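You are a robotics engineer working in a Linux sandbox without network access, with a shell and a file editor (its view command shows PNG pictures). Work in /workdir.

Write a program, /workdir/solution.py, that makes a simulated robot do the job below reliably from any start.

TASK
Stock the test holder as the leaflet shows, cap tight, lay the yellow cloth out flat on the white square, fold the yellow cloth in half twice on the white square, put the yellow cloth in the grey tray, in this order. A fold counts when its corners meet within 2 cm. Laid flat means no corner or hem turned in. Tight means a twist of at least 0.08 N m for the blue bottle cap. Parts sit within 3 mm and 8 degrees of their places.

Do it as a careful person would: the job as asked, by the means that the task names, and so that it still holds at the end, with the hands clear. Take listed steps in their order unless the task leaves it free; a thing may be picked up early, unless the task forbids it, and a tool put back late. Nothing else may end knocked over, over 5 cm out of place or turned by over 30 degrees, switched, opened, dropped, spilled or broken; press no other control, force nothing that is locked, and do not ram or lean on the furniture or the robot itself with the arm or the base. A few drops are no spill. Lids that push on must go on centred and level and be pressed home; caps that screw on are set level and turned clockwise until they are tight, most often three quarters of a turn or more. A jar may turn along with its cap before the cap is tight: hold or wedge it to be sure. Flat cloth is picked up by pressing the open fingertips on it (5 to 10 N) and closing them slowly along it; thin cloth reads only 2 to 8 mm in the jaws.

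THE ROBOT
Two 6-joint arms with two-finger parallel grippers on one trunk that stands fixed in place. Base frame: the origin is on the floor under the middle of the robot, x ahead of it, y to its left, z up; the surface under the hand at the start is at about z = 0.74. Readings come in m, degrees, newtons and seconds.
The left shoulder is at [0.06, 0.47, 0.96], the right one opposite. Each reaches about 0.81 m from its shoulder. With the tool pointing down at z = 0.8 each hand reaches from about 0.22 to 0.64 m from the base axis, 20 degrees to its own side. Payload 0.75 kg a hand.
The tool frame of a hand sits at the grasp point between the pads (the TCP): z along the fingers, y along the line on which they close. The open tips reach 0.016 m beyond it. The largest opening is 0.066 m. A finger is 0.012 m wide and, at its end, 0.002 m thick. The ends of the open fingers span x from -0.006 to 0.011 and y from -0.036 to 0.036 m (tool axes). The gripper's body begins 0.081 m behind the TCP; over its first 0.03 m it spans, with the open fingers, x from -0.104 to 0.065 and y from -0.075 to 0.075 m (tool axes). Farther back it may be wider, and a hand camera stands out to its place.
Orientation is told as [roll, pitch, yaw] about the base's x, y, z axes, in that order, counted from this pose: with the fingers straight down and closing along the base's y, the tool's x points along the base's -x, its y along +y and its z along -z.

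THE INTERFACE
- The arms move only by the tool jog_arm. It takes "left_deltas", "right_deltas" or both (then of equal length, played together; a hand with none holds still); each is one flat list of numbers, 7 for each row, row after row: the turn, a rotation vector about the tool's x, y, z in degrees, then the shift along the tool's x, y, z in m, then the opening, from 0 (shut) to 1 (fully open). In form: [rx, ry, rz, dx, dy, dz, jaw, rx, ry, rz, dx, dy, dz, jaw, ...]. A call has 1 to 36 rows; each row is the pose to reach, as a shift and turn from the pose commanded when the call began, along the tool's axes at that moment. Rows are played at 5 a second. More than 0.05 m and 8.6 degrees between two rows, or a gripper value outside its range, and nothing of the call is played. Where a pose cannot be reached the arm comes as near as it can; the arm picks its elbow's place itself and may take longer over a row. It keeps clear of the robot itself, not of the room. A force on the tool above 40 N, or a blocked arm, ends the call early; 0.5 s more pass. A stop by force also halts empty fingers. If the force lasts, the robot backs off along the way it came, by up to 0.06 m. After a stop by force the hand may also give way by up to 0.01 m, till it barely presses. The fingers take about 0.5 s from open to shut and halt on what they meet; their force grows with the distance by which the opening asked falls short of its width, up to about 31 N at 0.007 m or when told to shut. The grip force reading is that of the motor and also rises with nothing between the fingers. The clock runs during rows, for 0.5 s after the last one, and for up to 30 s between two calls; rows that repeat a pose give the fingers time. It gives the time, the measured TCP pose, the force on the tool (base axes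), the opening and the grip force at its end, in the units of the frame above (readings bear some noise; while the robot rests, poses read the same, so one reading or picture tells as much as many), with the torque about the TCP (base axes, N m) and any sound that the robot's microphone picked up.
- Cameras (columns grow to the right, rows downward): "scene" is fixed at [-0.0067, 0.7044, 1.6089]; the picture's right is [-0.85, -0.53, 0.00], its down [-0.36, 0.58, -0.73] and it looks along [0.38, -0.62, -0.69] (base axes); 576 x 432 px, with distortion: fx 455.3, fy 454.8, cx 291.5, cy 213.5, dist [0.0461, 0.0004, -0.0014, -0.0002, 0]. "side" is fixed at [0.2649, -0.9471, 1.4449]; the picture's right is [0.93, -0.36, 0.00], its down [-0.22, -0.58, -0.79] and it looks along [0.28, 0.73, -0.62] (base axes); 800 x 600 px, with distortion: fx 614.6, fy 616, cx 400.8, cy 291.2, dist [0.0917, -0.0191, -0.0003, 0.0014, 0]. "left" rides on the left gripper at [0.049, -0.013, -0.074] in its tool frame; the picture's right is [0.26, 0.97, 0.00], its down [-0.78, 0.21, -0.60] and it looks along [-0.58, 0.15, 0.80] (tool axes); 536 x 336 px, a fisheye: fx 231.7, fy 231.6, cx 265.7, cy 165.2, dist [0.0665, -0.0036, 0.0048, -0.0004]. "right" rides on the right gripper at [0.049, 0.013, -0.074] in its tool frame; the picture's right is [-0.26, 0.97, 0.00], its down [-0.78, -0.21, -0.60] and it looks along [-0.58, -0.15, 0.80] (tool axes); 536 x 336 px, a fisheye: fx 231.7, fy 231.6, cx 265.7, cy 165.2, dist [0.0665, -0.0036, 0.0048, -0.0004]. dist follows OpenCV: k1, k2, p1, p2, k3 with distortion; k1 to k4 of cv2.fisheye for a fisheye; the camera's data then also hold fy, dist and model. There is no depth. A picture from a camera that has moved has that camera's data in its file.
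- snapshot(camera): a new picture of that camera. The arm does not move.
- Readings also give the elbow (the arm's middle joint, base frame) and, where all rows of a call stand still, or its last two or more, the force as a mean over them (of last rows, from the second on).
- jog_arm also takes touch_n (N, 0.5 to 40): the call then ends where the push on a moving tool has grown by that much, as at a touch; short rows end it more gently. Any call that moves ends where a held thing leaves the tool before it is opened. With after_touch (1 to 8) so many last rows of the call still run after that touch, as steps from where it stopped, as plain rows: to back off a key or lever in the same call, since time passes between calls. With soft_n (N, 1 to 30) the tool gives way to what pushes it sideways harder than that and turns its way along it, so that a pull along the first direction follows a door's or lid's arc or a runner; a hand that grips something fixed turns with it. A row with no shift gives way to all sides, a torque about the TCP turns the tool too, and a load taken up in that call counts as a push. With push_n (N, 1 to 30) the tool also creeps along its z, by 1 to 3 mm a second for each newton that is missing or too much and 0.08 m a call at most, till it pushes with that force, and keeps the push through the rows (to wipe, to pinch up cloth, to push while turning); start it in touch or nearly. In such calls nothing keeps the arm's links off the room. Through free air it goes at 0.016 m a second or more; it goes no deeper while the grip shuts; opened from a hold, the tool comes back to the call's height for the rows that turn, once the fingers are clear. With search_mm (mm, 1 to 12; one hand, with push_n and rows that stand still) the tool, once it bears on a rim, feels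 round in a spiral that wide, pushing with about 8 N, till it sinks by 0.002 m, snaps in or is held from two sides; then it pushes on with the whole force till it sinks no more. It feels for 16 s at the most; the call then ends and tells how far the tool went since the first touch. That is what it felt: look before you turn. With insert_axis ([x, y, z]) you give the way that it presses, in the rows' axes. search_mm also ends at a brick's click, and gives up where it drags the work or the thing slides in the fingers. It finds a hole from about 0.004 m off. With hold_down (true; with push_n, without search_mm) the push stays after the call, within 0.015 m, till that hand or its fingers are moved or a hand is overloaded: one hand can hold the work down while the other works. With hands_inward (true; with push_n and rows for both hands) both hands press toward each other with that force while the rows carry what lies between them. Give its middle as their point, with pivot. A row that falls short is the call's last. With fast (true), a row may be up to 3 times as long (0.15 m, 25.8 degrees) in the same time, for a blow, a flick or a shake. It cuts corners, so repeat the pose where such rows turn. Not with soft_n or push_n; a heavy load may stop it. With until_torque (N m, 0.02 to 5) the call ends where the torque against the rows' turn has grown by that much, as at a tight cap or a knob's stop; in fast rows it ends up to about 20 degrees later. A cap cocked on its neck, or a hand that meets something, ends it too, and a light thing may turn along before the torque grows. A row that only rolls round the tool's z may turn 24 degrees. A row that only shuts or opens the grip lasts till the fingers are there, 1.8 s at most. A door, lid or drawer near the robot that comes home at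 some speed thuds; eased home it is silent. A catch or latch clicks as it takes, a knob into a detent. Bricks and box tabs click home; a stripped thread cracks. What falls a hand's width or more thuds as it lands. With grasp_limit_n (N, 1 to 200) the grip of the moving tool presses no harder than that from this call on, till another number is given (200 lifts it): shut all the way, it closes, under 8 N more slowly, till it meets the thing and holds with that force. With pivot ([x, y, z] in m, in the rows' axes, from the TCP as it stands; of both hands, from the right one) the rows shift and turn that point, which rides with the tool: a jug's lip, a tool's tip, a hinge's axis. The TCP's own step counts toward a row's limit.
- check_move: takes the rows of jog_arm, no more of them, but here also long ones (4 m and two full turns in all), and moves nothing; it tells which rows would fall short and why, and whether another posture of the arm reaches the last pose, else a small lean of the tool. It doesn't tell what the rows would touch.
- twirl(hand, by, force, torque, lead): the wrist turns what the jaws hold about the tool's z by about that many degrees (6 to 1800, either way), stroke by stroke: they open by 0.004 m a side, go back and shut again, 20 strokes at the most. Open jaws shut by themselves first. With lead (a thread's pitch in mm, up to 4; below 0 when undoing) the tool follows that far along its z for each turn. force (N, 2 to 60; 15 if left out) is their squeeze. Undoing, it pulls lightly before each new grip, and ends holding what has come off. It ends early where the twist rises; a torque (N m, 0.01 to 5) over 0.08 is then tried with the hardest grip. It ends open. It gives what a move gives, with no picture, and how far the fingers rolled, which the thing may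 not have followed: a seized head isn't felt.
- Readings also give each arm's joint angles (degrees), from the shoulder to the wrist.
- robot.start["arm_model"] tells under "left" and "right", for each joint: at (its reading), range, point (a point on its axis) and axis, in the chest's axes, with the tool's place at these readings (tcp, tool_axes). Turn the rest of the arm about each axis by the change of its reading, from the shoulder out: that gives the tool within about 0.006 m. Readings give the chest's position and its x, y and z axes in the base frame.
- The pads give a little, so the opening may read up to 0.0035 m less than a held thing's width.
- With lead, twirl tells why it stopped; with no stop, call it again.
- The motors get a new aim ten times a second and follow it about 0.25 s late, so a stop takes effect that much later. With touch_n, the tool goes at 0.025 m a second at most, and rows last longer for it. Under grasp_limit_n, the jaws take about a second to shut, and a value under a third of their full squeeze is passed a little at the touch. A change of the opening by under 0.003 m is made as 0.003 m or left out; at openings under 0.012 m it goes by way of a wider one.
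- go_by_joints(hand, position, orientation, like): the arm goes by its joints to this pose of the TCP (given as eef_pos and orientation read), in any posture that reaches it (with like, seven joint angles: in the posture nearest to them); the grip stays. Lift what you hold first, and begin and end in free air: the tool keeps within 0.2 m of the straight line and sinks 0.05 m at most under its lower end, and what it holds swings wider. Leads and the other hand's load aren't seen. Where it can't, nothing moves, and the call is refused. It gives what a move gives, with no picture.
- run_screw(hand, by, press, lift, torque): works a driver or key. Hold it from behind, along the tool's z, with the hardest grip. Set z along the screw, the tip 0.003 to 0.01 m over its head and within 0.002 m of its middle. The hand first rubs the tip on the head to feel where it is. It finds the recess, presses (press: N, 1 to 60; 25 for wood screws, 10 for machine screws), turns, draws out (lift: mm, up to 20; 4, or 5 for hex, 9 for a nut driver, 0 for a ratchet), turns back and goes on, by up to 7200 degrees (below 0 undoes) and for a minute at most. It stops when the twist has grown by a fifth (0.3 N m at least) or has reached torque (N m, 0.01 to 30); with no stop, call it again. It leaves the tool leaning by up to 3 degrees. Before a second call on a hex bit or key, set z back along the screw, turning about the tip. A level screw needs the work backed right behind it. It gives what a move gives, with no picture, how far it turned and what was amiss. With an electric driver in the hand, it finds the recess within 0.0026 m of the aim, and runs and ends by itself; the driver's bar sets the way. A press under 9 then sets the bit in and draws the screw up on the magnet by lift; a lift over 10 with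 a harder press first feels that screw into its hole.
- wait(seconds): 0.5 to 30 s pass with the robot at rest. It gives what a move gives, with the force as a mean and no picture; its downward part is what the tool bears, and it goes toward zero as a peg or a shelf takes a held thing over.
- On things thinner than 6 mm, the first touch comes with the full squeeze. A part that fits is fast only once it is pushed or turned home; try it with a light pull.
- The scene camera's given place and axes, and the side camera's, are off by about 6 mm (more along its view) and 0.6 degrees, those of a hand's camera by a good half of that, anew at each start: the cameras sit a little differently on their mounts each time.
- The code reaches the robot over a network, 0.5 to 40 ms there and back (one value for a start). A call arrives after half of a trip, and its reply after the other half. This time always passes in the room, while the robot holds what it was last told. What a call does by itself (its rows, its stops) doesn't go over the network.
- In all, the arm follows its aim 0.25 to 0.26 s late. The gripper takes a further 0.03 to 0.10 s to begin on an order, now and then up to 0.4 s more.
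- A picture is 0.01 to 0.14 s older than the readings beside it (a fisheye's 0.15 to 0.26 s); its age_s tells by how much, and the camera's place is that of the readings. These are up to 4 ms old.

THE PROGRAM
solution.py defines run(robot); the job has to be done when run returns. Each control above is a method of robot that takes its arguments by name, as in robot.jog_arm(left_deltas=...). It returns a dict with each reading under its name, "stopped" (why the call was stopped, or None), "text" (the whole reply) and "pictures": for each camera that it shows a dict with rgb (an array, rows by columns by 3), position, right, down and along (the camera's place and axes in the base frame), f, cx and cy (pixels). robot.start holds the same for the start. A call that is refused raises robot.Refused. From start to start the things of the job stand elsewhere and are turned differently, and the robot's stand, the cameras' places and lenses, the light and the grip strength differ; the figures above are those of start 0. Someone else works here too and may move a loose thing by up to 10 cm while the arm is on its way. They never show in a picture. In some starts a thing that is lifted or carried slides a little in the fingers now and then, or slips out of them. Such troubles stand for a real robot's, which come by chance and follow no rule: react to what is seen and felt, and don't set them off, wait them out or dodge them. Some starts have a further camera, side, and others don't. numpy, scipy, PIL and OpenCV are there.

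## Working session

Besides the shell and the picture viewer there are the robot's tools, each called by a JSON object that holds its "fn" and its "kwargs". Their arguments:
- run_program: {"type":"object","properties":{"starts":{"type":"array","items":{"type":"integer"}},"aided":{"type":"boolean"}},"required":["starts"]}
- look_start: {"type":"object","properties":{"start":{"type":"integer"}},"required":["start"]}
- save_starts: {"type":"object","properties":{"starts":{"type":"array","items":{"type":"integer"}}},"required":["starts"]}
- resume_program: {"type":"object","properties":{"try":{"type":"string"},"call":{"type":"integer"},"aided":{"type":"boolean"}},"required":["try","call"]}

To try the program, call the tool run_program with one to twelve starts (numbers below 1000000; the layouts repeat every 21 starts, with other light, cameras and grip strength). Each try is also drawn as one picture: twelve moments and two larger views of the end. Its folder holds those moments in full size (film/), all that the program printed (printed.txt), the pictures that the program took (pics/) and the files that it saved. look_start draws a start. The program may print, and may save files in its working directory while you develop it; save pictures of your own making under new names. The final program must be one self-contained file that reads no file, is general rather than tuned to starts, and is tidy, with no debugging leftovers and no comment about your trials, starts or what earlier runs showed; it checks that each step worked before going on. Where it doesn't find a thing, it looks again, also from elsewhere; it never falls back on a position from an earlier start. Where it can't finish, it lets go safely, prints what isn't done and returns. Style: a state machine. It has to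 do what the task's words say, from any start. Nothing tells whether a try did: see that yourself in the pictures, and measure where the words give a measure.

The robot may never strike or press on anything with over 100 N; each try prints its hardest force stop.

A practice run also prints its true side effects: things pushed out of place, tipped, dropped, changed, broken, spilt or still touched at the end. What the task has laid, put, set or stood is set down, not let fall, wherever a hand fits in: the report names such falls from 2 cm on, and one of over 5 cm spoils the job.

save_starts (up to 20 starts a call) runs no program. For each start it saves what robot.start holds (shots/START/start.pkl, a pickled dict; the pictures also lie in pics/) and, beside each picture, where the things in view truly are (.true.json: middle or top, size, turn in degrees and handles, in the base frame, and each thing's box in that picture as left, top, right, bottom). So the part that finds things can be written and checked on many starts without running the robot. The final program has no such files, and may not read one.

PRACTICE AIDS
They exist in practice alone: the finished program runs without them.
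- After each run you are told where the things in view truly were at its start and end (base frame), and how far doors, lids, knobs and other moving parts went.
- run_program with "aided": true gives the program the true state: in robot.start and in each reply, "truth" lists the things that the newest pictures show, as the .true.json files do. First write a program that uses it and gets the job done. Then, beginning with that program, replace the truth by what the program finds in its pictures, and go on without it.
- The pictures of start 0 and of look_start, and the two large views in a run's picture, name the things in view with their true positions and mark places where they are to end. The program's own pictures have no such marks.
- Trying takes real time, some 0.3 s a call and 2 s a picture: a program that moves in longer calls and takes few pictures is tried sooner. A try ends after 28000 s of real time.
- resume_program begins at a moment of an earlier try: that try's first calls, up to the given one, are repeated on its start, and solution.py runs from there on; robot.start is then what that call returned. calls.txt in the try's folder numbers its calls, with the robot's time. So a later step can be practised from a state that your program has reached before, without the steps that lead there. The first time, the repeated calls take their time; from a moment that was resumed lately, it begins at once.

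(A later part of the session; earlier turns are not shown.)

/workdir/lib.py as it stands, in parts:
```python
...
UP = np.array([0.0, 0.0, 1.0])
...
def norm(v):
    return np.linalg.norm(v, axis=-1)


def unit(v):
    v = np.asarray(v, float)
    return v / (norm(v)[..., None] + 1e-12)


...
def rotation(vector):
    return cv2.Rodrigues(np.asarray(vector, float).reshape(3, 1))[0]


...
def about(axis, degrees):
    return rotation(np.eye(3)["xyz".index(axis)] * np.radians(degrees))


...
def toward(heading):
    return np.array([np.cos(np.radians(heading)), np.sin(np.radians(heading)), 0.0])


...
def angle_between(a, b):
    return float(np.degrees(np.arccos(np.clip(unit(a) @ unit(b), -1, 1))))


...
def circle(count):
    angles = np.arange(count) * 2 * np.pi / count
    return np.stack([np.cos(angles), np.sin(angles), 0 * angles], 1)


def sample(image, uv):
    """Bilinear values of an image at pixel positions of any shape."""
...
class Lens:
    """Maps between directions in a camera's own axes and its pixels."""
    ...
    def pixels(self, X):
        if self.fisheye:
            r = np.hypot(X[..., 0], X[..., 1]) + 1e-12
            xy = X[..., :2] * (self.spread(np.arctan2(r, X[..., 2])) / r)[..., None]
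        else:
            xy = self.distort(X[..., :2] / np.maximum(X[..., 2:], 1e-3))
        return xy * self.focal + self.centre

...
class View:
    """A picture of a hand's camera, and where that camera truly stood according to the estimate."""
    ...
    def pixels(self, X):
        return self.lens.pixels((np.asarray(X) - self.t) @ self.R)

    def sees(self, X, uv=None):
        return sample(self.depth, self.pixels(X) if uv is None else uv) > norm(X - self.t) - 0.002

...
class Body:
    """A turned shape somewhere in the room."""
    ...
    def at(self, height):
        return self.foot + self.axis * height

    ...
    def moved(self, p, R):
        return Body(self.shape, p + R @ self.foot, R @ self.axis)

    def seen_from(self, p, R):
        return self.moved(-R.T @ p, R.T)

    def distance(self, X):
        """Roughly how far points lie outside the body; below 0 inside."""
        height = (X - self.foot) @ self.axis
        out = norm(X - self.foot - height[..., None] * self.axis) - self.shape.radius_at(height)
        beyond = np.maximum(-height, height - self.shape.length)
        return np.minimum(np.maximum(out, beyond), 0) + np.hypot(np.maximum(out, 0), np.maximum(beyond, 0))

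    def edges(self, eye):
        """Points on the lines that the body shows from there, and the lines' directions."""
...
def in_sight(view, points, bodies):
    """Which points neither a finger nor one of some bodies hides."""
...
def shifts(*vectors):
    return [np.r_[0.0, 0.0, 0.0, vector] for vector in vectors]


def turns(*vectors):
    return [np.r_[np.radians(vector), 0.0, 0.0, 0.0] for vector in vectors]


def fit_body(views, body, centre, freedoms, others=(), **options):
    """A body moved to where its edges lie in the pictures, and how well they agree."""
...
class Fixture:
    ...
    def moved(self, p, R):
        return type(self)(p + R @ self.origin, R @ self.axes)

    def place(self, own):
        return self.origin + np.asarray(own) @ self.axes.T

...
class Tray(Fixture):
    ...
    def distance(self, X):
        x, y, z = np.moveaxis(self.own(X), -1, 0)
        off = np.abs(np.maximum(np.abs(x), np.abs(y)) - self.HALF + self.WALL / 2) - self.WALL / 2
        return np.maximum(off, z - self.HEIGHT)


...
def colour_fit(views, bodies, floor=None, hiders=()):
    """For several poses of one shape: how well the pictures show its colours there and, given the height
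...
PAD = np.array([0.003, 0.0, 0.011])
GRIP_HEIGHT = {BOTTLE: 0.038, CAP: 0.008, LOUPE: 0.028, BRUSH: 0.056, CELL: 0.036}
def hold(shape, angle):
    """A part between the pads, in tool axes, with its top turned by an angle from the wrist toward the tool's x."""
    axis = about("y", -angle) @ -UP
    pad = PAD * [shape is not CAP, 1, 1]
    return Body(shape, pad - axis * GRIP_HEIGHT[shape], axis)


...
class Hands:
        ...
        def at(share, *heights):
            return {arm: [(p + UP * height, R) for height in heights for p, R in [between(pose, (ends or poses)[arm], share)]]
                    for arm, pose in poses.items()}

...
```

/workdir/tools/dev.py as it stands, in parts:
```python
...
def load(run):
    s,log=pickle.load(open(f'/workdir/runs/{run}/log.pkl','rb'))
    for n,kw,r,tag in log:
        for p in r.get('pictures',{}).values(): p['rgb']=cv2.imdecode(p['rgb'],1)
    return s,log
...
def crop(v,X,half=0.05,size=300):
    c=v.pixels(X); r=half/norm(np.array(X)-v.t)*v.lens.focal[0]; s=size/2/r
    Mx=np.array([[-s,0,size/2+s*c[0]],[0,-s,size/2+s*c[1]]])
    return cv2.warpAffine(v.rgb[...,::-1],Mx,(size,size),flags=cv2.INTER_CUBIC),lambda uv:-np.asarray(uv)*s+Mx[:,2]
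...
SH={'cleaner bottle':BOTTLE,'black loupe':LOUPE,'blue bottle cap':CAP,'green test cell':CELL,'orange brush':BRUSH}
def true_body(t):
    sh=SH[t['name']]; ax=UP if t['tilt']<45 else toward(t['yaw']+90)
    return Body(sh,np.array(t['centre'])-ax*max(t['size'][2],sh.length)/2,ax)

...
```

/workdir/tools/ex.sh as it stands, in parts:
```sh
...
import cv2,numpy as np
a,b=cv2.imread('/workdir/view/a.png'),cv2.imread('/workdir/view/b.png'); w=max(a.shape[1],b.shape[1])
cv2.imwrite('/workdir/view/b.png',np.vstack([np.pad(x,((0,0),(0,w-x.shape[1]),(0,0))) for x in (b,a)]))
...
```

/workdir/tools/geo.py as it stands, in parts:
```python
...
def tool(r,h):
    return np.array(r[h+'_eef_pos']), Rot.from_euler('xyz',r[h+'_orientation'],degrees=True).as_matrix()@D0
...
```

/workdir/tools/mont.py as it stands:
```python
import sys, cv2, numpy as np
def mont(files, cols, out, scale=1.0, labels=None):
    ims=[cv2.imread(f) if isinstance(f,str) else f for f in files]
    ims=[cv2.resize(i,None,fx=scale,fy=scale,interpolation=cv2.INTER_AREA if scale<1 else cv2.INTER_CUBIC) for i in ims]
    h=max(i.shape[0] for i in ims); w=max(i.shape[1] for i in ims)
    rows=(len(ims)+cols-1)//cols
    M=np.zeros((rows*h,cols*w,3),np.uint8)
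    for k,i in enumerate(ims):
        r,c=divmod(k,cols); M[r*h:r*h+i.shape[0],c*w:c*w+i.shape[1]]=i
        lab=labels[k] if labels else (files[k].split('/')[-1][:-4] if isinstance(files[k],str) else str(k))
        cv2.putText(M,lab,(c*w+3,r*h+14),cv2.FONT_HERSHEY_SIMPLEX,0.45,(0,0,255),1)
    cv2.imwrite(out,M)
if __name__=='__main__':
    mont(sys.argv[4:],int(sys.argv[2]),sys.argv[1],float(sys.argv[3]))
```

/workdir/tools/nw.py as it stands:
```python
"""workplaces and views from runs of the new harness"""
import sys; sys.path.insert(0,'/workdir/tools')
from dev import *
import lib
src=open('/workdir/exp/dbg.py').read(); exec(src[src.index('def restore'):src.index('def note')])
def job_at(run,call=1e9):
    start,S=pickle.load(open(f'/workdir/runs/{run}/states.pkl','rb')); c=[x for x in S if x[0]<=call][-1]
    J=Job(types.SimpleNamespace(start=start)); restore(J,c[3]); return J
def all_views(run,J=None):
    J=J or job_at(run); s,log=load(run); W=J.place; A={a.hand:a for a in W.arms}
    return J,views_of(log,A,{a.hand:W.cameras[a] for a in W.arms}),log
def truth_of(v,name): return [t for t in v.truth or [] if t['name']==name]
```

View /workdir/view/b.png

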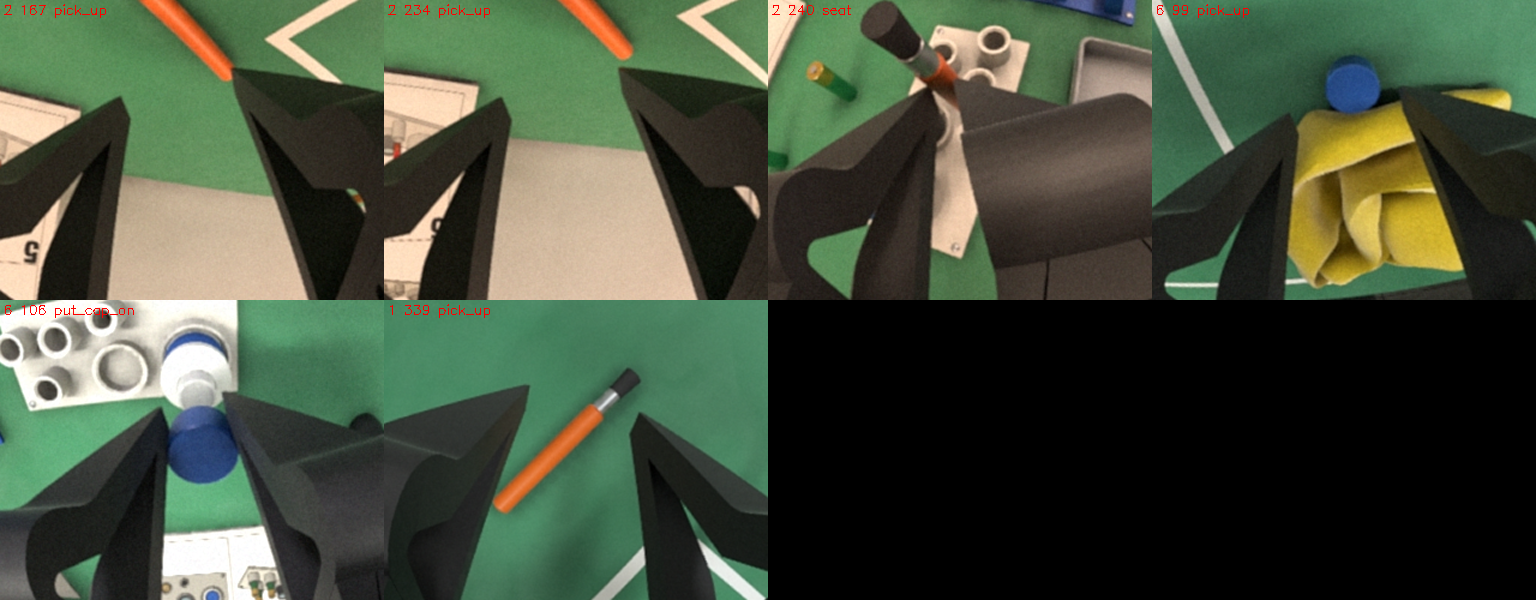

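```bash
cd /workdir; cat > tools/holdset.py <<'EOF'
"""collect in-hand pictures of runs with the true held pose (tool axes) -> cal/holdset.pkl"""
import sys,glob,copy; sys.path.insert(0,'/workdir/tools')
from nw import *
def frame_fix(J,V):
    """rigid map truth -> mine, from the first survey's parts"""
    A=[];B=[]; T={}
    for v in V[:19]:
        for t in v.truth or []:
            if t['name'] in SH: T[(t['name'],tuple(np.round(t['centre'],2)))]=t
    for b in J.place.loose:
        c=[true_body(t).middle for t in T.values() if SH[t['name']] is b.shape]
        if not c: continue
        c=min(c,key=lambda x:norm(x-b.middle))
        if norm(c-b.middle)<.03: A.append(c);B.append(b.middle)
    A,B=np.array(A),np.array(B); a,b=A.mean(0),B.mean(0); H=(A-a)[:,:2].T@(B-b)[:,:2]; th=np.arctan2(H[0,1]-H[1,0],H[0,0]+H[1,1]); R=about('z',np.degrees(th))
    return b-R@a,R,norm((A-a)@R.T+b-B).max()
if __name__=='__main__':
  out=[]
  for d in sys.argv[1:]:
    run=d.split('/')[-1]; J=job_at(run,70); J,V,log=all_views(run,J); p0,R0,err=frame_fix(J,V)
    for v in V:
        if v.tag in ('seat','put_cap_on','set_down','recover') and v.opening<.04:
            p,R=v.tool; c=[t for t in v.truth or [] if t['name'] in SH]
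            if not c: continue
            t=min(c,key=lambda t:norm(p0+R0@t['centre']-p))
            out.append(dict(run=run,k=v.k,tag=v.tag,hand=v.name,opening=v.opening,t=t,mid=R.T@(p0+R0@t['centre']-p),up=R.T@UP))
            print(run,v.k,v.tag,t['name'],round(v.opening*1e3,1),(out[-1]['mid']*1e3).round(1),t['tilt'],t['yaw'],'err',round(err*1e3,1))
  print(t)
EOF
python3 tools/holdset.py runs/045_start{0,10,11,15}
```

```text
045_start0 69 seat cleaner bottle 32.7 [ 3.8 -0.4 13.5] 0 -50.0 err 1.3
045_start0 92 set_down blue bottle cap 23.8 [ 2.5  0.  10.1] 1 140.0 err 1.3
045_start0 105 put_cap_on blue bottle cap 23.5 [-1.2  0.  14.7] 1 91.0 err 1.3
045_start0 153 seat black loupe 23.5 [ 2.6 -0.4 23. ] 1 149.0 err 1.3
045_start0 175 set_down orange brush 8.4 [-2.6 -0.7 13. ] 89 45.0 err 1.3
045_start0 189 seat orange brush 8.6 [ 0.3  0.9 20.2] 1 -75.0 err 1.3
045_start0 207 seat green test cell 12.7 [ 3.5 -0.8 21.5] 1 98.0 err 1.3
045_start0 229 seat green test cell 12.7 [ 0.3  0.  21.7] 1 129.0 err 1.3
045_start0 250 seat green test cell 12.7 [ 1.9 -0.7 17.5] 1 105.0 err 1.3
045_start10 68 seat cleaner bottle 32.6 [ 3.  -0.2 13.7] 0 -138.0 err 1.7
045_start10 89 set_down blue bottle cap 23.7 [ 2.6  0.  10.8] 1 115.0 err 1.7
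045_start10 102 put_cap_on blue bottle cap 23.7 [ 0.4 -0.  11.5] 1 104.0 err 1.7
045_start10 153 seat black loupe 24.0 [ 3.5  0.5 20.7] 1 80.0 err 1.7
045_start10 175 seat orange brush 8.6 [-1.1  0.4 19.4] 0 134.0 err 1.7
045_start10 196 seat green test cell 12.6 [ 2.2  0.1 21.9] 1 118.0 err 1.7
045_start10 275 seat green test cell 12.6 [ 1.2  0.7 19.2] 0 48.0 err 1.7
045_start10 287 seat green test cell 12.6 [ 8.8 -0.1  7.5] 0 37.0 err 1.7
045_start10 299 seat green test cell 12.6 [ 9.5 -0.2  8.2] 1 36.0 err 1.7
045_start10 308 recover green test cell 12.6 [10.5 -0.4  7.1] 3 -74.0 err 1.7
045_start10 402 seat green test cell 12.6 [-1.1  0.7 21.2] 0 36.0 err 1.7
045_start10 414 seat green test cell 12.6 [ 5.2  0.9 11.8] 5 36.0 err 1.7
045_start10 426 seat green test cell 12.6 [ 7.1 -0.   8.8] 8 36.0 err 1.7
045_start10 506 seat green test cell 12.6 [ 0.4  0.4 21.6] 5 -78.0 err 1.7
045_start10 518 seat green test cell 12.6 [3.  0.3 6.7] 16 -66.0 err 1.7
045_start10 530 seat green test cell 12.6 [ 1.8 -0.2  3.6] 18 -67.0 err 1.7
045_start10 611 set_down green test cell 12.6 [13.  -0.6 15.9] 1 -104.0 err 1.7
045_start10 625 seat green test cell 12.6 [ 1.8  0.2 20.4] 0 156.0 err 1.7
045_start10 637 seat green test cell 12.6 [ 0.8 -0.   5.7] 2 156.0 err 1.7
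045_start10 649 seat green test cell 12.6 [1.3 0.7 3.2] 1 155.0 err 1.7
045_start10 661 recover green test cell 12.6 [ 1.2 -0.2 -1.3] 1 -105.0 err 1.7
045_start11 71 seat cleaner bottle 32.6 [ 2. -0. 13.] 1 100.0 err 1.3
045_start11 89 set_down blue bottle cap 23.8 [ 1.2  1.  12.5] 1 -153.0 err 1.3
045_start11 103 put_cap_on blue bottle cap 22.8 [-1.   0.5  9.9] 1 -179.0 err 1.3
045_start11 154 seat black loupe 24.0 [ 2.2  0.9 21. ] 0 129.0 err 1.3
045_start11 175 set_down orange brush 8.5 [11.6  0.4  8.8] 90 145.0 err 1.3
045_start11 190 seat orange brush 8.3 [-1.1  0.6 19.3] 1 107.0 err 1.3
045_start11 209 seat green test cell 12.6 [ 1.8  0.8 19.3] 1 67.0 err 1.3
045_start11 229 seat green test cell 12.6 [ 3.5  0.3 17.3] 1 178.0 err 1.3
045_start11 251 seat green test cell 12.8 [ 4.8 -0.1 17.7] 1 174.0 err 1.3
045_start15 68 seat cleaner bottle 32.6 [ 3.5 -0.9 12.2] 0 85.0 err 2.7
045_start15 89 set_down blue bottle cap 23.7 [ 2.1  0.2 13.7] 1 -155.0 err 2.7
045_start15 103 put_cap_on blue bottle cap 22.8 [-1.  -0.3  9.7] 1 -165.0 err 2.7
045_start15 155 seat black loupe 23.8 [-3.1 -0.1 22.6] 0 -40.0 err 2.7
045_start15 176 set_down orange brush 8.5 [-4.9 -0.8 10.1] 89 116.0 err 2.7
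045_start15 191 seat orange brush 8.5 [-1.7 -0.7 21.1] 0 -75.0 err 2.7
045_start15 215 seat green test cell 12.7 [ 0.2 -0.5 18.5] 0 134.0 err 2.7
045_start15 236 seat green test cell 12.7 [-5.  -0.4 18.9] 1 -61.0 err 2.7
045_start15 248 seat green test cell 12.7 [-4.7 -0.4 19.4] 1 -61.0 err 2.7
045_start15 260 seat green test cell 12.7 [-4.6  0.2 19.1] 1 -61.0 err 2.7
045_start15 272 recover green test cell 12.7 [-5.3 -0.8 18.4] 1 -21.0 err 2.7
045_start15 348 seat green test cell 12.6 [ 8.5  0.  16.8] 1 73.0 err 2.7
045_start15 360 seat green test cell 12.6 [ 4.7  0.5 15.7] 17 75.0 err 2.7
045_start15 372 seat green test cell 12.6 [ 0.5 -0.4  6.7] 21 74.0 err 2.7
045_start15 453 seat green test cell 12.7 [ 0.7  0.1 17.5] 1 -145.0 err 2.7
045_start15 465 seat green test cell 12.6 [7.8 0.3 4.9] 14 -154.0 err 2.7
045_start15 477 seat green test cell 12.6 [ 8.1 -0.3  1.9] 8 -155.0 err 2.7
{'name': 'green test cell', 'centre': [0.509, -0.276, 0.825], 'size': [0.014, 0.014, 0.05], 'yaw': -155.0, 'tilt': 8, 'foot_top_z': [0.799, 0.852]}
```

```bash
cd /workdir; cat > tools/holdset2.py <<'EOF'
import sys,glob; sys.path.insert(0,'/workdir/tools')
from holdset import *
out=[]
for d in sys.argv[1:]:
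    run=d.split('/')[-1]; J=job_at(run,70); J,V,log=all_views(run,J); p0,R0,err=frame_fix(J,V)
    for v in V:
        if v.tag in ('seat','put_cap_on','set_down') and v.opening<.04:
            p,R=v.tool; c=[t for t in v.truth or [] if t['name'] in SH]
            if not c: continue
            t=min(c,key=lambda t:norm(p0+R0@t['centre']-p))
            if norm(p0+R0@t['centre']-p)>.05 or t['tilt']>9 and t['tilt']<80: continue
            ax=UP if t['tilt']<45 else R0@toward(t['yaw']+90)
            out.append(dict(run=run,k=v.k,tag=v.tag,name=t['name'],tilt=t['tilt'],mid=R.T@(p0+R0@t['centre']-p),axis=R.T@ax,opening=v.opening,
               v=dict(lens=v.lens.__dict__,rgb=v.rgb,gains=v.gains,R=v.R,t=v.t,tool=v.tool,depth=v.depth)))
pickle.dump(out,open('/workdir/cal/holdset.pkl','wb')); print(len(out))
EOF
python3 tools/holdset2.py runs/045_start*
cat > tools/holdshow.py <<'EOF'
import sys; sys.path.insert(0,'/workdir/tools')
from dev import *
def hs():
    S=pickle.load(open('/workdir/cal/holdset.pkl','rb'))
    for s in S:
        v=View.__new__(View); v.__dict__.update(s['v']); L=Lens.__new__(Lens); L.__dict__.update(v.lens); v.lens=L; v.opening=s['opening']; s['view']=v
        sh=s['shape']=SH[s['name']]; ax=s['axis']
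        s['true']=Body(sh,s['mid']-ax*sh.length/2,ax)
        s['prior']=hold(sh,np.degrees(np.arctan2(ax[0],-ax[2])))
    return S
def tile(s,bodies,size=256):
    v=s['view']; p,R=v.tool; im,f=crop(v,p+R@np.array([0,0,.012]),0.04,size); im=np.ascontiguousarray(im)
    for b,col in bodies:
        b=b.moved(p,R); X,_=b.edges(v.t); X=X[in_sight(v,X,[b])]
        for u in f(v.pixels(X)): cv2.circle(im,(int(u[0]),int(u[1])),0,col,-1)
    return np.ascontiguousarray(im[::-1,::-1,::-1])
if __name__=='__main__':
    S=[s for s in hs() if sys.argv[1] in s['name']][:int(sys.argv[2])]
    mont([tile(s,[(s['true'],(0,0,255))]) for s in S],6,'/workdir/view/a.png',labels=[f"{s['run'][9:]} {s['k']}" for s in S])
EOF
python3 tools/holdshow.py cell 18
```

```text
100
```

View /workdir/view/a.png

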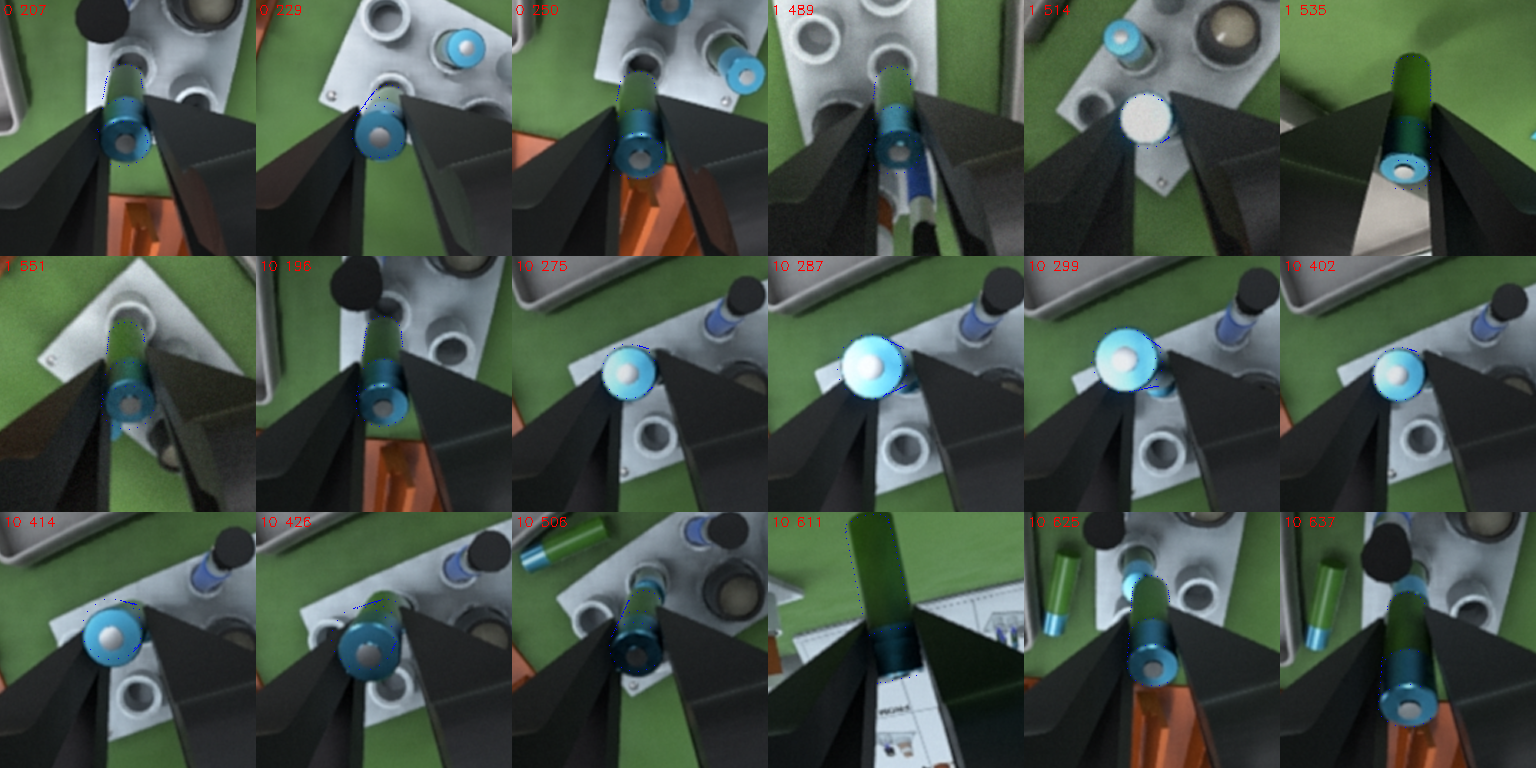

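```bash
cd /workdir; sed -i 's/im\[::-1,::-1,::-1\]/im[::-1,::-1]/' tools/holdshow.py; cat > /tmp/h.py <<'EOF'
import sys; sys.path.insert(0,'/workdir/tools')
from holdshow import *
import time
def edge_strength(view):
    rgb=cv2.GaussianBlur(np.log(view.rgb*view.gains+25).astype(np.float32),None,1.0)
    du,dv=(cv2.Sobel(rgb,cv2.CV_32F,*d,ksize=3)/8 for d in ((1,0),(0,1)))
    return np.dstack([(du*du).sum(-1),(du*dv).sum(-1),(dv*dv).sum(-1)])
def candidates(view,held,K=6):
    p,R=view.tool; pad=p+R@PAD; T=edge_strength(view)
    offs=0.001*np.array(list(itertools.product(np.arange(-10,10.1,1),[0],np.arange(-8,16.1,1.5))))@R.T
    out=[]
    for turn in range(-24,25,6):
        sw=rotation(R[:,1]*np.radians(turn)); b=held.moved(p,R).moved(pad-sw@pad,sw)
        X,t=b.edges(view.t); steps=np.r_[0.001:0.01:0.002,0.01:0.1:0.004]
        own=b.distance(X[:,None]+unit(view.t-X)[:,None]*steps[:,None]).min(1)>-0.0003
        X,t=X[own],t[own]
        a=unit(view.pixels(X+1e-4*t)-view.pixels(X)); n=np.stack([a[:,1]**2,-2*a[:,0]*a[:,1],a[:,0]**2],1)
        Y=X+offs[:,None]; uv=view.pixels(Y); seen=view.sees(Y,uv)
        g=np.sqrt(np.maximum((sample(T,uv)*n).sum(-1),0))
        e=(np.tanh(g/0.08)*seen).sum(1)/(seen.sum(1)+15)
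        best=np.argsort(-e)[:25]; B=[b.moved(o,np.eye(3)) for o in offs[best]]
        c=colour_fit([view],B)
        out+=[(e[k]+0.3*ck,bb) for k,ck,bb in zip(best,c,B)]
    out.sort(key=lambda o:-o[0]); ch=[]
    for s,b in out:
        if len(ch)<K and all(max(norm(b.foot-o.foot),norm(b.at(b.shape.length)-o.at(b.shape.length)))>.004 for o in ch): ch.append(b)
    return ch
def refine(view,guess):
    p,R=view.tool; pad=p+R@PAD
    fr=shifts(R[:,0]*0.002,R[:,1]*0.0005,R[:,2]*0.002)+turns(R[:,1]*2,R[:,0]*0.7)
    seen,met=fit_body([view],guess,pad,fr,reaches=(0.002,0.001,0.0006))
    return met,colour_fit([view],[seen])[0],seen
if __name__=='__main__':
    S=hs(); res=[]
    for s in S:
        v=s['view']; p,R=v.tool; t0=time.time()
        C=[s['prior'].moved(p,R)]+candidates(v,s['prior']); F=[refine(v,c) for c in C]
        res.append([(m,c,b.seen_from(p,R).foot,b.seen_from(p,R).axis) for m,c,b in F])
    pickle.dump(res,open('/tmp/h.pkl','wb')); print(time.time()-t0)
EOF
cat > /tmp/h2.py <<'EOF'
import sys; sys.path.insert(0,'/workdir/tools')
from holdshow import *
S=hs(); res=pickle.load(open('/tmp/h.pkl','rb'))
def err(s,f,a):
    d=f-s['true'].foot; ax=s['true'].axis; return norm(d-ax*(d@ax))*1e3,d@ax*1e3
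def ev(wc,wd,wa,show=False):
    E=[];T=[];L=[]
    for s,F in zip(S,res):
        pr=s['prior']; g=GRIP_HEIGHT[s['shape']]
        sc=[m+wc*c-wd*norm(f+a*g-pr.at(g))*100-wa*angle_between(a,pr.axis)/10 for m,c,f,a in F]; k=int(np.argmax(sc)); e=err(s,*F[k][2:]); E.append(e)
        if show and (e[0]>2.5 or abs(e[1])>3.5):
            kb=int(np.argmin([np.hypot(*err(s,*f[2:])) for f in F]))
            print(s['run'][9:],s['k'],s['shape'].name,s['tilt'],'err',np.round(e,1),k,np.round(F[k][:2],2),round(angle_between(F[k][3],pr.axis)),'best',kb,np.round(err(s,*F[kb][2:]),1),np.round(F[kb][:2],2),'true off',((s['true'].at(g)-pr.at(g))*1e3).round(1))
            T.append(tile(s,[(s['true'],(0,0,255)),(Body(s['shape'],*F[k][2:]),(255,0,0))])); L.append(f"{s['run'][9:]} {s['k']}")
    E=np.abs(E); print(wc,wd,wa,'bad',(E[:,0]>2.5).sum(),(E[:,1]>3.5).sum(),'med',np.median(E,0))
    if T: mont(T,6,'/workdir/view/a.png',labels=L)
if __name__=='__main__':
  for wc,wd,wa in itertools.product((.3,.6),(0,.06,.12),(0.03,.1)): ev(wc,wd,wa)
  ev(.3,.06,.1,True)
EOF
python3 /tmp/h.py; python3 /tmp/h2.py
```

```text
0.11737799644470215
0.3 0 0.03 bad 35 32 med [1.6  2.09]
0.3 0 0.1 bad 23 27 med [1.21 2.19]
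0.3 0.06 0.03 bad 27 24 med [1.37 1.91]
0.3 0.06 0.1 bad 20 24 med [1.18 2.01]
0.3 0.12 0.03 bad 23 23 med [1.18 1.91]
0.3 0.12 0.1 bad 18 23 med [1.15 1.96]
0.6 0 0.03 bad 43 35 med [2.09 2.09]
0.6 0 0.1 bad 26 29 med [1.4  2.19]
0.6 0.06 0.03 bad 33 26 med [1.43 1.86]
0.6 0.06 0.1 bad 22 24 med [1.2  2.01]
0.6 0.12 0.03 bad 32 23 med [1.43 1.79]
0.6 0.12 0.1 bad 20 23 med [1.18 1.96]
0 92 cap 1 err [ 3.3 -5.2] 1 [0.7  0.82] 5 best 4 [ 0.2 -2.5] [0.52 0.83] true off [ 2.8  0.  -1.5]
0 105 cap 1 err [ 2.9 -3.3] 1 [0.63 0.98] 1 best 0 [0.4 1.5] [0.4  0.96] true off [-1.2  0.   3. ]
1 70 bottle 0 err [3.1 0.8] 3 [0.74 0.78] 4 best 1 [1.8 0. ] [0.67 0.78] true off [-0.6 -0.7  0.2]
1 154 loupe 0 err [ 3.4 -4.3] 3 [0.6  0.92] 3 best 2 [2.  0.7] [0.6  0.92] true off [-0.9  1.  -3.3]
1 453 brush 92 err [11.6 -6.5] 5 [0.35 0.68] 5 best 0 [11.8  0.5] [0.18 0.6 ] true off [-3.8 -0.7  6.2]
1 514 cell 2 err [ 2.5 -4.2] 0 [0.77 0.23] 2 best 4 [ 3.3 -0.5] [0.62 0.23] true off [ 0.5  0.7 -1.2]
10 287 cell 0 err [ 1.1 -4.7] 2 [0.72 0.6 ] 1 best 2 [ 1.1 -4.7] [0.72 0.6 ] true off [ 11.7  -0.1 -13.4]
10 299 cell 1 err [  7.1 -31.7] 5 [0.69 0.78] 7 best 3 [ 1.1 -4.7] [0.56 0.64] true off [ 12.6  -0.2 -12.6]
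10 414 cell 5 err [ 2.5 -4.6] 4 [0.72 0.78] 5 best 1 [ 2.2 -1.6] [0.7  0.78] true off [ 7.7  0.9 -9.3]
10 426 cell 8 err [  4.3 -13.7] 2 [0.59 0.71] 7 best 3 [ 3.4 -9. ] [0.59 0.66] true off [  8.8  -0.1 -12.7]
10 506 cell 5 err [18.6  1.2] 3 [0.71 0.78] 19 best 0 [ 1.1 -0.5] [0.39 0.53] true off [ 0.3  0.6 -0.5]
10 637 cell 2 err [  1.2 -16.4] 0 [0.53 0.47] 1 best 4 [ 3.2 -7.3] [0.3  0.43] true off [ -2.3   0.1 -16.8]
10 649 cell 1 err [  2.3 -16.3] 1 [0.48 0.48] 1 best 2 [ 3.3 -9.4] [0.52 0.59] true off [ -1.8   0.7 -19.3]
11 154 loupe 0 err [ 1.1 -8.6] 5 [0.59 0.69] 0 best 0 [ 1.1 -2.8] [0.41 0.7 ] true off [ 2.6  0.9 -2.9]
11 229 cell 1 err [ 0.3 -4.1] 1 [0.76 0.73] 1 best 1 [ 0.3 -4.1] [0.76 0.73] true off [ 3.4  0.3 -4.9]
11 251 cell 1 err [ 1.6 -6.6] 5 [0.68 0.72] 1 best 0 [ 1.6 -6.5] [0.66 0.72] true off [ 4.7 -0.1 -4.5]
13 68 bottle 1 err [3.6 1.2] 2 [0.78 0.78] 2 best 1 [3.3 0.7] [0.7  0.78] true off [ 1.7 -0.5  1.2]
13 143 loupe 1 err [4.3 4.3] 1 [0.84 0.77] 4 best 0 [4.3 1.8] [0.65 0.78] true off [-2.3  2.4 -2.2]
13 178 brush 1 err [ 2.9 -1.9] 1 [0.79 0.61] 0 best 2 [ 1.7 -1.4] [0.7  0.64] true off [3.5 1.2 7.1]
13 221 cell 1 err [ 1.8 -4.1] 3 [0.64 0.44] 1 best 0 [ 1.3 -1.7] [0.57 0.44] true off [-1.2  0.1 -1.9]
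15 215 cell 0 err [ 1.7 -5.4] 0 [0.78 0.24] 2 best 1 [ 1.5 -0.2] [0.69 0.24] true off [ 2.8 -0.5 -2.5]
15 453 cell 1 err [ 2.1 -3.9] 1 [0.8  0.23] 3 best 3 [2.5 1.8] [0.69 0.23] true off [ 3.4  0.3 -3.5]
15 477 cell 8 err [  2.7 -35.6] 5 [0.67 0.44] 1 best 1 [  2.5 -12.4] [0.49 0.75] true off [  8.3  -0.3 -20.2]
16 106 cap 1 err [ 0.8 -4.6] 0 [0.67 0.99] 0 best 1 [ 0.7 -2.8] [0.68 0.99] true off [ 1.9 -0.1 -5.8]
16 183 loupe 1 err [ 2.9 -7.3] 1 [0.62 0.89] 8 best 0 [1.2 0.8] [0.34 0.74] true off [-1.7  0.9 -0.1]
16 205 brush 4 err [ 4.3 -0.4] 4 [0.79 0.63] 4 best 0 [ 0.8 -0.7] [0.69 0.62] true off [1.9 1.  2.7]
16 230 cell 1 err [ 0.8 -4.4] 0 [0.68 0.65] 1 best 5 [ 0.5 -2. ] [0.66 0.67] true off [ 2.4  0.5 -5.3]
16 274 cell 0 err [ 0.8 -5.4] 0 [0.77 0.61] 1 best 0 [ 0.8 -5.4] [0.77 0.61] true off [ 4.1  0.4 -5.6]
2 240 brush 8 err [13.2 -1.1] 2 [0.6 0.7] 12 best 0 [8.8 1.9] [0.33 0.54] true off [4.8 0.5 7.5]
20 67 bottle 1 err [ 3.8 -0.3] 2 [0.79 0.78] 5 best 0 [ 1.5 -0.7] [0.69 0.78] true off [ 0.2 -0.3 -1.6]
20 179 cell 1 err [ 1.5 -4.3] 5 [0.77 0.42] 1 best 0 [ 1.3 -3.4] [0.7  0.42] true off [ 1.4  0.6 -1.4]
6 69 bottle 1 err [2.7 0.6] 0 [0.67 0.77] 1 best 0 [2.7 0.6] [0.67 0.77] true off [-0.1 -1.6  1.1]
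6 106 cap 4 err [ 2.5 -2.1] 1 [0.64 0.98] 5 best 5 [1.3 0.9] [0.41 0.96] true off [-7.7 -0.4 -0.9]
6 331 cap 93 err [4.5 3.8] 2 [0.66 0.96] 0 best 0 [ 0.7 -0.4] [0.47 0.94] true off [-0.1 -0.6 -0.4]
0.3 0.06 0.1 bad 20 24 med [1.18 2.01]
```

View /workdir/view/a.png

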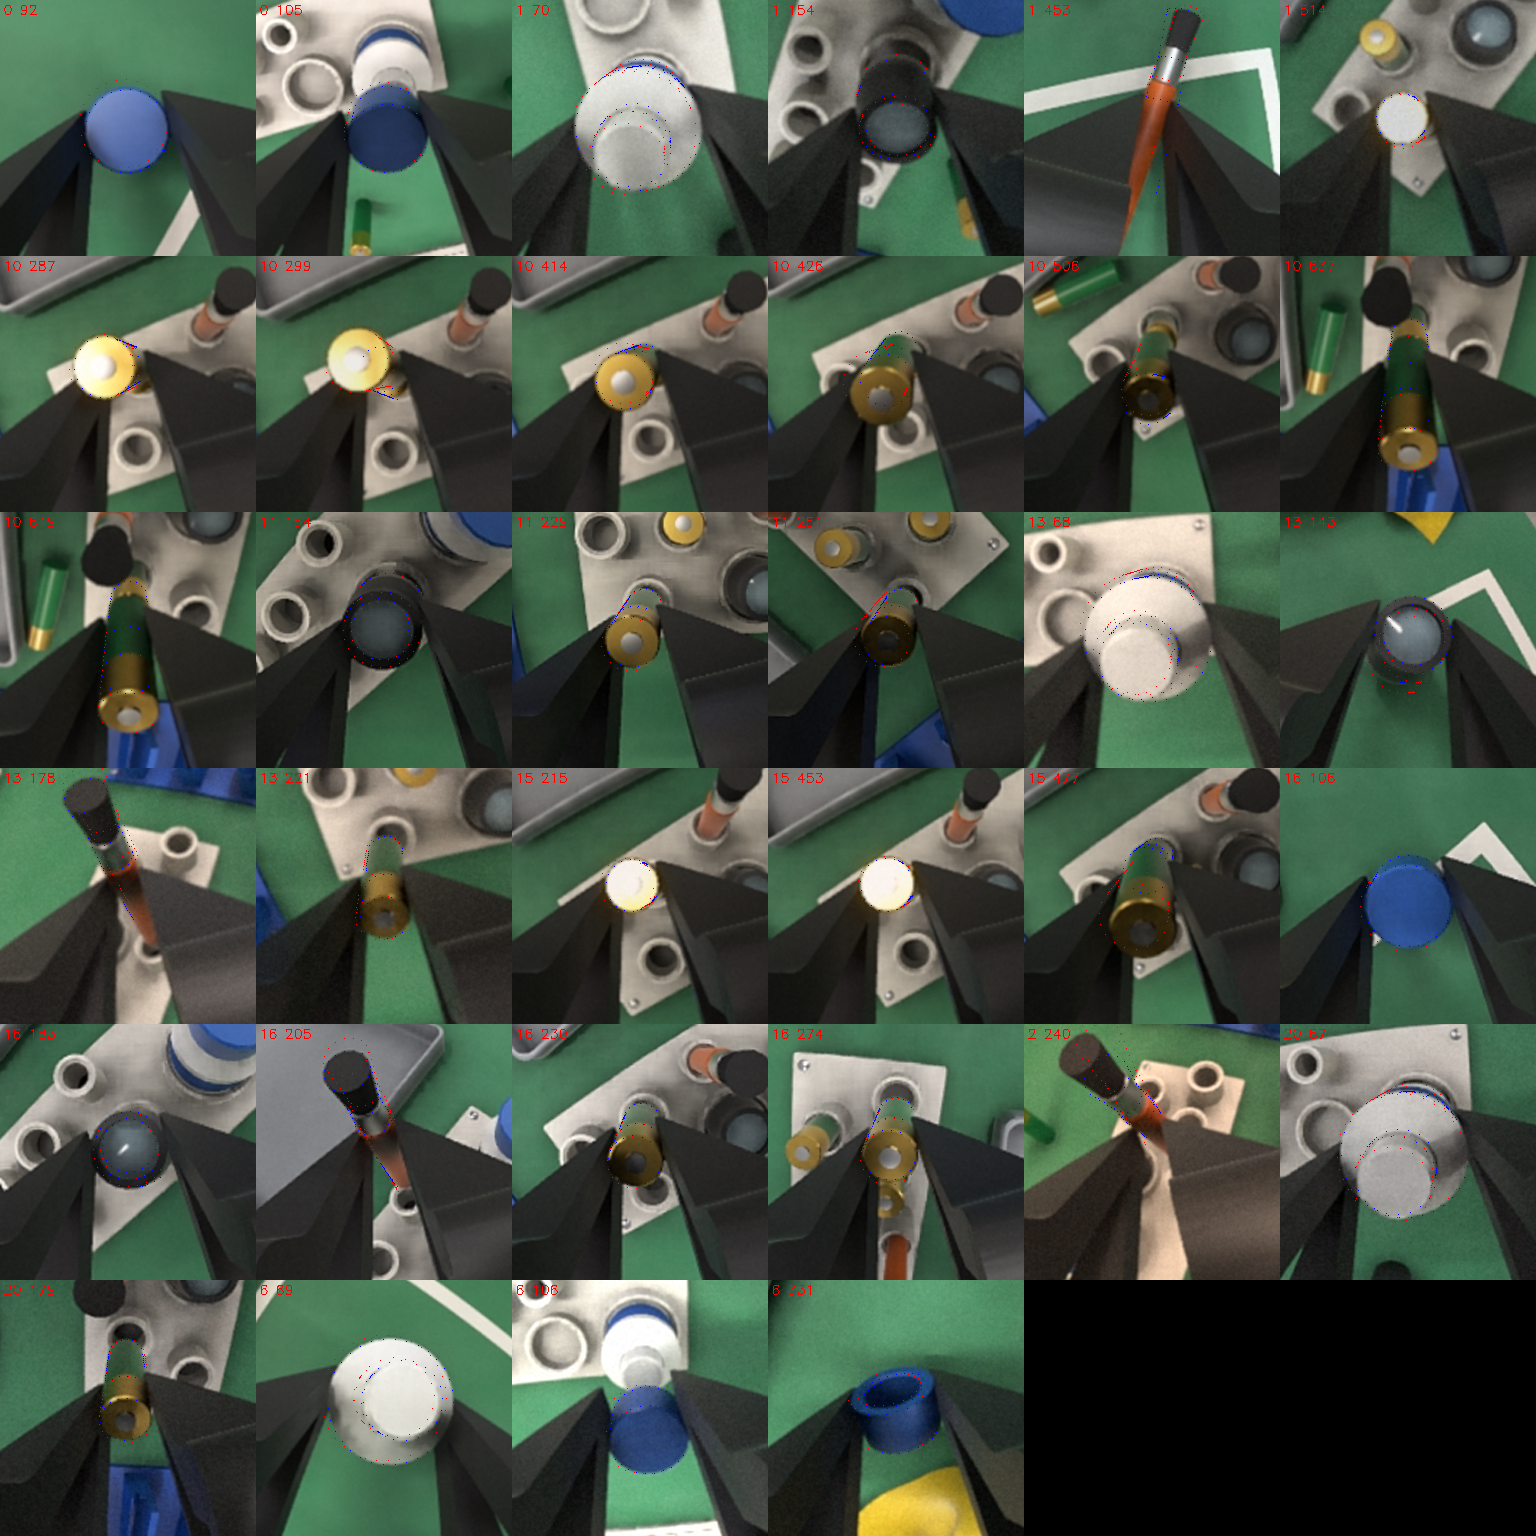

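```bash
cd /workdir; cat > /tmp/h2.py <<'EOF'
import sys; sys.path.insert(0,'/workdir/tools')
from holdshow import *
S=hs(); res=pickle.load(open('/tmp/h.pkl','rb'))
def err(s,f,a):
    d=f-s['true'].foot; ax=s['true'].axis; return norm(d-ax*(d@ax))*1e3,d@ax*1e3
def ev(wc,wh,wv,wa,margin,show=False):
    E=[]
    for s,F in zip(S,res):
        pr=s['prior']; g=GRIP_HEIGHT[s['shape']]; up=s['view'].tool[1].T@UP
        def pen(f,a):
            d=(f+a*g-pr.at(g))*100; v=d@up
            return wh*norm(d-v*up)+wv*abs(v)+wa*angle_between(a,pr.axis)/10
        sc=[m+wc*c-pen(f,a)-margin*(k>0) for k,(m,c,f,a) in enumerate(F)]; k=int(np.argmax(sc)); e=err(s,*F[k][2:]); E.append(e)
        off=(s['true'].at(g)-pr.at(g))*1e3
        if show and (k or e[0]>2.5 or norm(off)>6.5):
            print(s['run'][9:],s['k'],s['shape'].name,s['tilt'],'err',np.round(e,1),k,np.round(F[k][:2],2),round(angle_between(F[k][3],pr.axis)),'first',np.round(err(s,*F[0][2:]),1),np.round(F[0][:2],2),'true off h',round(norm(off-up*(off@up)),1),'v',round(off@up,1))
    E=np.abs(E); print(wc,wh,wv,wa,margin,'bad',(E[:,0]>2.5).sum(),(E[:,0]>4).sum(),(E[:,1]>5.5).sum(),'med',np.median(E,0))
for wc,wh,wv,wa,mg in itertools.product((.3,),(.1,.25),(.05,.12),(0.15,.3),(.05,.12)): ev(wc,wh,wv,wa,mg)
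ev(.3,.2,.08,.2,.1,True)
EOF
python3 /tmp/h2.py
```

```text
0.3 0.1 0.05 0.15 0.05 bad 17 9 8 med [1.19 1.91]
0.3 0.1 0.05 0.15 0.12 bad 16 8 8 med [1.06 1.97]
0.3 0.1 0.05 0.3 0.05 bad 16 6 6 med [1.11 1.74]
0.3 0.1 0.05 0.3 0.12 bad 15 7 7 med [1.08 1.9 ]
0.3 0.1 0.12 0.15 0.05 bad 16 8 8 med [1.15 1.91]
0.3 0.1 0.12 0.15 0.12 bad 16 7 8 med [1.06 1.9 ]
0.3 0.1 0.12 0.3 0.05 bad 16 8 7 med [1.12 1.86]
0.3 0.1 0.12 0.3 0.12 bad 16 7 8 med [1.06 1.9 ]
0.3 0.25 0.05 0.15 0.05 bad 15 7 8 med [1.12 1.74]
0.3 0.25 0.05 0.15 0.12 bad 15 8 8 med [1.06 1.9 ]
0.3 0.25 0.05 0.3 0.05 bad 17 8 8 med [1.11 1.86]
0.3 0.25 0.05 0.3 0.12 bad 15 8 7 med [1.06 1.74]
0.3 0.25 0.12 0.15 0.05 bad 16 7 9 med [1.11 1.66]
0.3 0.25 0.12 0.15 0.12 bad 14 8 8 med [1.05 1.74]
0.3 0.25 0.12 0.3 0.05 bad 15 8 7 med [1.08 1.66]
0.3 0.25 0.12 0.3 0.12 bad 15 8 8 med [1.05 1.66]
0 105 cap 1 err [ 2.9 -3.3] 1 [0.63 0.98] 1 first [0.4 1.5] [0.4  0.96] true off h 1.2 v -3.0
0 175 brush 89 err [ 0.8 -0.4] 1 [0.72 0.97] 1 first [ 2.3 -2.4] [0.47 0.97] true off h 2.6 v -2.0
0 189 brush 1 err [ 1.3 -0.7] 1 [0.84 0.46] 1 first [ 2.  -0.3] [0.61 0.49] true off h 4.6 v -0.4
0 250 cell 1 err [ 1.6 -3.3] 3 [0.55 0.43] 2 first [ 1.3 -5.2] [0.31 0.39] true off h 1.3 v 5.0
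1 154 loupe 0 err [ 3.4 -4.3] 3 [0.6  0.92] 3 first [ 1.4 -5.4] [0.47 0.87] true off h 1.4 v 3.3
1 453 brush 92 err [11.8  0.5] 0 [0.18 0.6 ] 0 first [11.8  0.5] [0.18 0.6 ] true off h 0.7 v -7.3
1 468 brush 0 err [1.7 0.3] 1 [0.69 0.68] 1 first [ 3.8 -1.5] [0.29 0.49] true off h 3.3 v 1.2
1 514 cell 2 err [ 2.5 -4.2] 0 [0.77 0.23] 2 first [ 2.5 -4.2] [0.77 0.23] true off h 0.8 v 1.2
1 535 cell 1 err [ 0.5 -2.5] 1 [0.8  0.86] 1 first [ 1.6 -5.6] [0.39 0.78] true off h 3.5 v 4.9
10 175 brush 0 err [1.1 0.2] 1 [0.69 0.64] 1 first [0.3 0.3] [0.36 0.61] true off h 3.0 v -0.9
10 287 cell 0 err [ 1.1 -4.7] 2 [0.72 0.6 ] 1 first [  3.9 -17.2] [0.46 0.65] true off h 3.3 v 17.4
10 299 cell 1 err [  5.4 -17.7] 0 [0.4  0.73] 2 first [  5.4 -17.7] [0.4  0.73] true off h 4.0 v 17.3
10 414 cell 5 err [ 2.5 -3.3] 2 [0.64 0.78] 0 first [  2.4 -10.8] [0.45 0.67] true off h 2.4 v 11.9
10 426 cell 8 err [  4.3 -13.7] 2 [0.59 0.71] 7 first [  3.4 -15.2] [0.25 0.7 ] true off h 2.8 v 15.2
10 625 cell 0 err [ 1.9 -2.9] 1 [0.68 0.49] 1 first [ 1.1 -3.1] [0.4  0.43] true off h 1.3 v 2.1
10 637 cell 2 err [  1.2 -16.4] 0 [0.53 0.47] 1 first [  1.2 -16.4] [0.53 0.47] true off h 2.1 v 16.8
10 649 cell 1 err [  0.9 -19.7] 0 [0.36 0.45] 1 first [  0.9 -19.7] [0.36 0.45] true off h 1.7 v 19.3
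11 154 loupe 0 err [ 1.1 -8.6] 5 [0.59 0.69] 0 first [ 1.1 -2.8] [0.41 0.7 ] true off h 2.0 v 3.5
11 190 brush 1 err [ 1.2 -0.4] 1 [0.76 0.74] 0 first [4.6 0.7] [0.2  0.54] true off h 4.4 v -0.2
13 68 bottle 1 err [3.6 1. ] 0 [0.74 0.78] 2 first [3.6 1. ] [0.74 0.78] true off h 2.0 v -0.7
13 143 loupe 1 err [4.3 4.3] 1 [0.84 0.77] 4 first [4.3 1.8] [0.65 0.78] true off h 4.0 v -0.1
13 157 loupe 1 err [2.9 0.3] 0 [0.47 0.76] 0 first [2.9 0.3] [0.47 0.76] true off h 4.4 v -0.3
13 178 brush 1 err [ 2.9 -1.9] 1 [0.79 0.61] 0 first [8.2 1.5] [0.22 0.4 ] true off h 7.9 v -1.3
15 89 cap 1 err [0.4 0.3] 4 [0.62 0.86] 1 first [0.4 3.4] [0.29 0.81] true off h 0.5 v -2.7
15 176 brush 89 err [ 4.8 -0.7] 0 [0.67 0.76] 2 first [ 4.8 -0.7] [0.67 0.76] true off h 1.4 v -3.8
15 191 brush 0 err [1. 0.] 2 [0.83 0.64] 1 first [6.2 1.8] [0.35 0.57] true off h 5.6 v -1.7
15 348 cell 1 err [ 1.1 -1.3] 1 [0.75 0.94] 0 first [ 0.7 -2.6] [0.63 0.95] true off h 0.3 v 3.5
15 477 cell 8 err [  1.2 -21.5] 0 [0.44 0.78] 0 first [  1.2 -21.5] [0.44 0.78] true off h 2.4 v 21.7
16 85 bottle 0 err [ 0.7 -1.6] 2 [0.86 0.91] 0 first [1.9 5.8] [0.52 0.63] true off h 0.7 v -8.6
16 183 loupe 1 err [ 2.9 -7.3] 1 [0.62 0.89] 8 first [1.2 0.8] [0.34 0.74] true off h 1.8 v -0.8
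16 274 cell 0 err [ 0.8 -5.4] 0 [0.77 0.61] 1 first [ 0.8 -5.4] [0.77 0.61] true off h 2.7 v 6.5
18 157 loupe 0 err [0.7 2.9] 5 [0.7  0.89] 2 first [ 2.  -2.5] [0.43 0.86] true off h 2.3 v 2.6
2 103 cap 2 err [ 1. -3.] 1 [0.69 0.98] 1 first [1.2 2.8] [0.28 0.97] true off h 0.8 v -3.9
2 240 brush 8 err [8.8 1.9] 0 [0.33 0.54] 0 first [8.8 1.9] [0.33 0.54] true off h 8.8 v -1.5
20 158 brush 1 err [ 0.6 -1.5] 1 [0.79 0.73] 0 first [3.9 2.3] [0.35 0.41] true off h 7.3 v -2.9
6 69 bottle 1 err [2.7 0.6] 0 [0.67 0.77] 1 first [2.7 0.6] [0.67 0.77] true off h 1.7 v -1.0
6 106 cap 4 err [ 2.5 -2.1] 1 [0.64 0.98] 5 first [ 7.4 -1. ] [0.28 0.83] true off h 7.7 v 0.9
6 118 cap 1 err [ 1.4 -2. ] 1 [0.62 0.97] 5 first [ 7.2 -1. ] [0.17 0.85] true off h 7.7 v 1.2
6 130 cap 2 err [ 7.4 -1.5] 0 [0.17 0.86] 0 first [ 7.4 -1.5] [0.17 0.86] true off h 8.3 v 1.6
6 331 cap 93 err [0.6 0.6] 3 [0.67 0.95] 4 first [ 0.7 -0.4] [0.47 0.94] true off h 0.6 v 0.4
0.3 0.2 0.08 0.2 0.1 bad 16 7 8 med [1.06 1.9 ]
```

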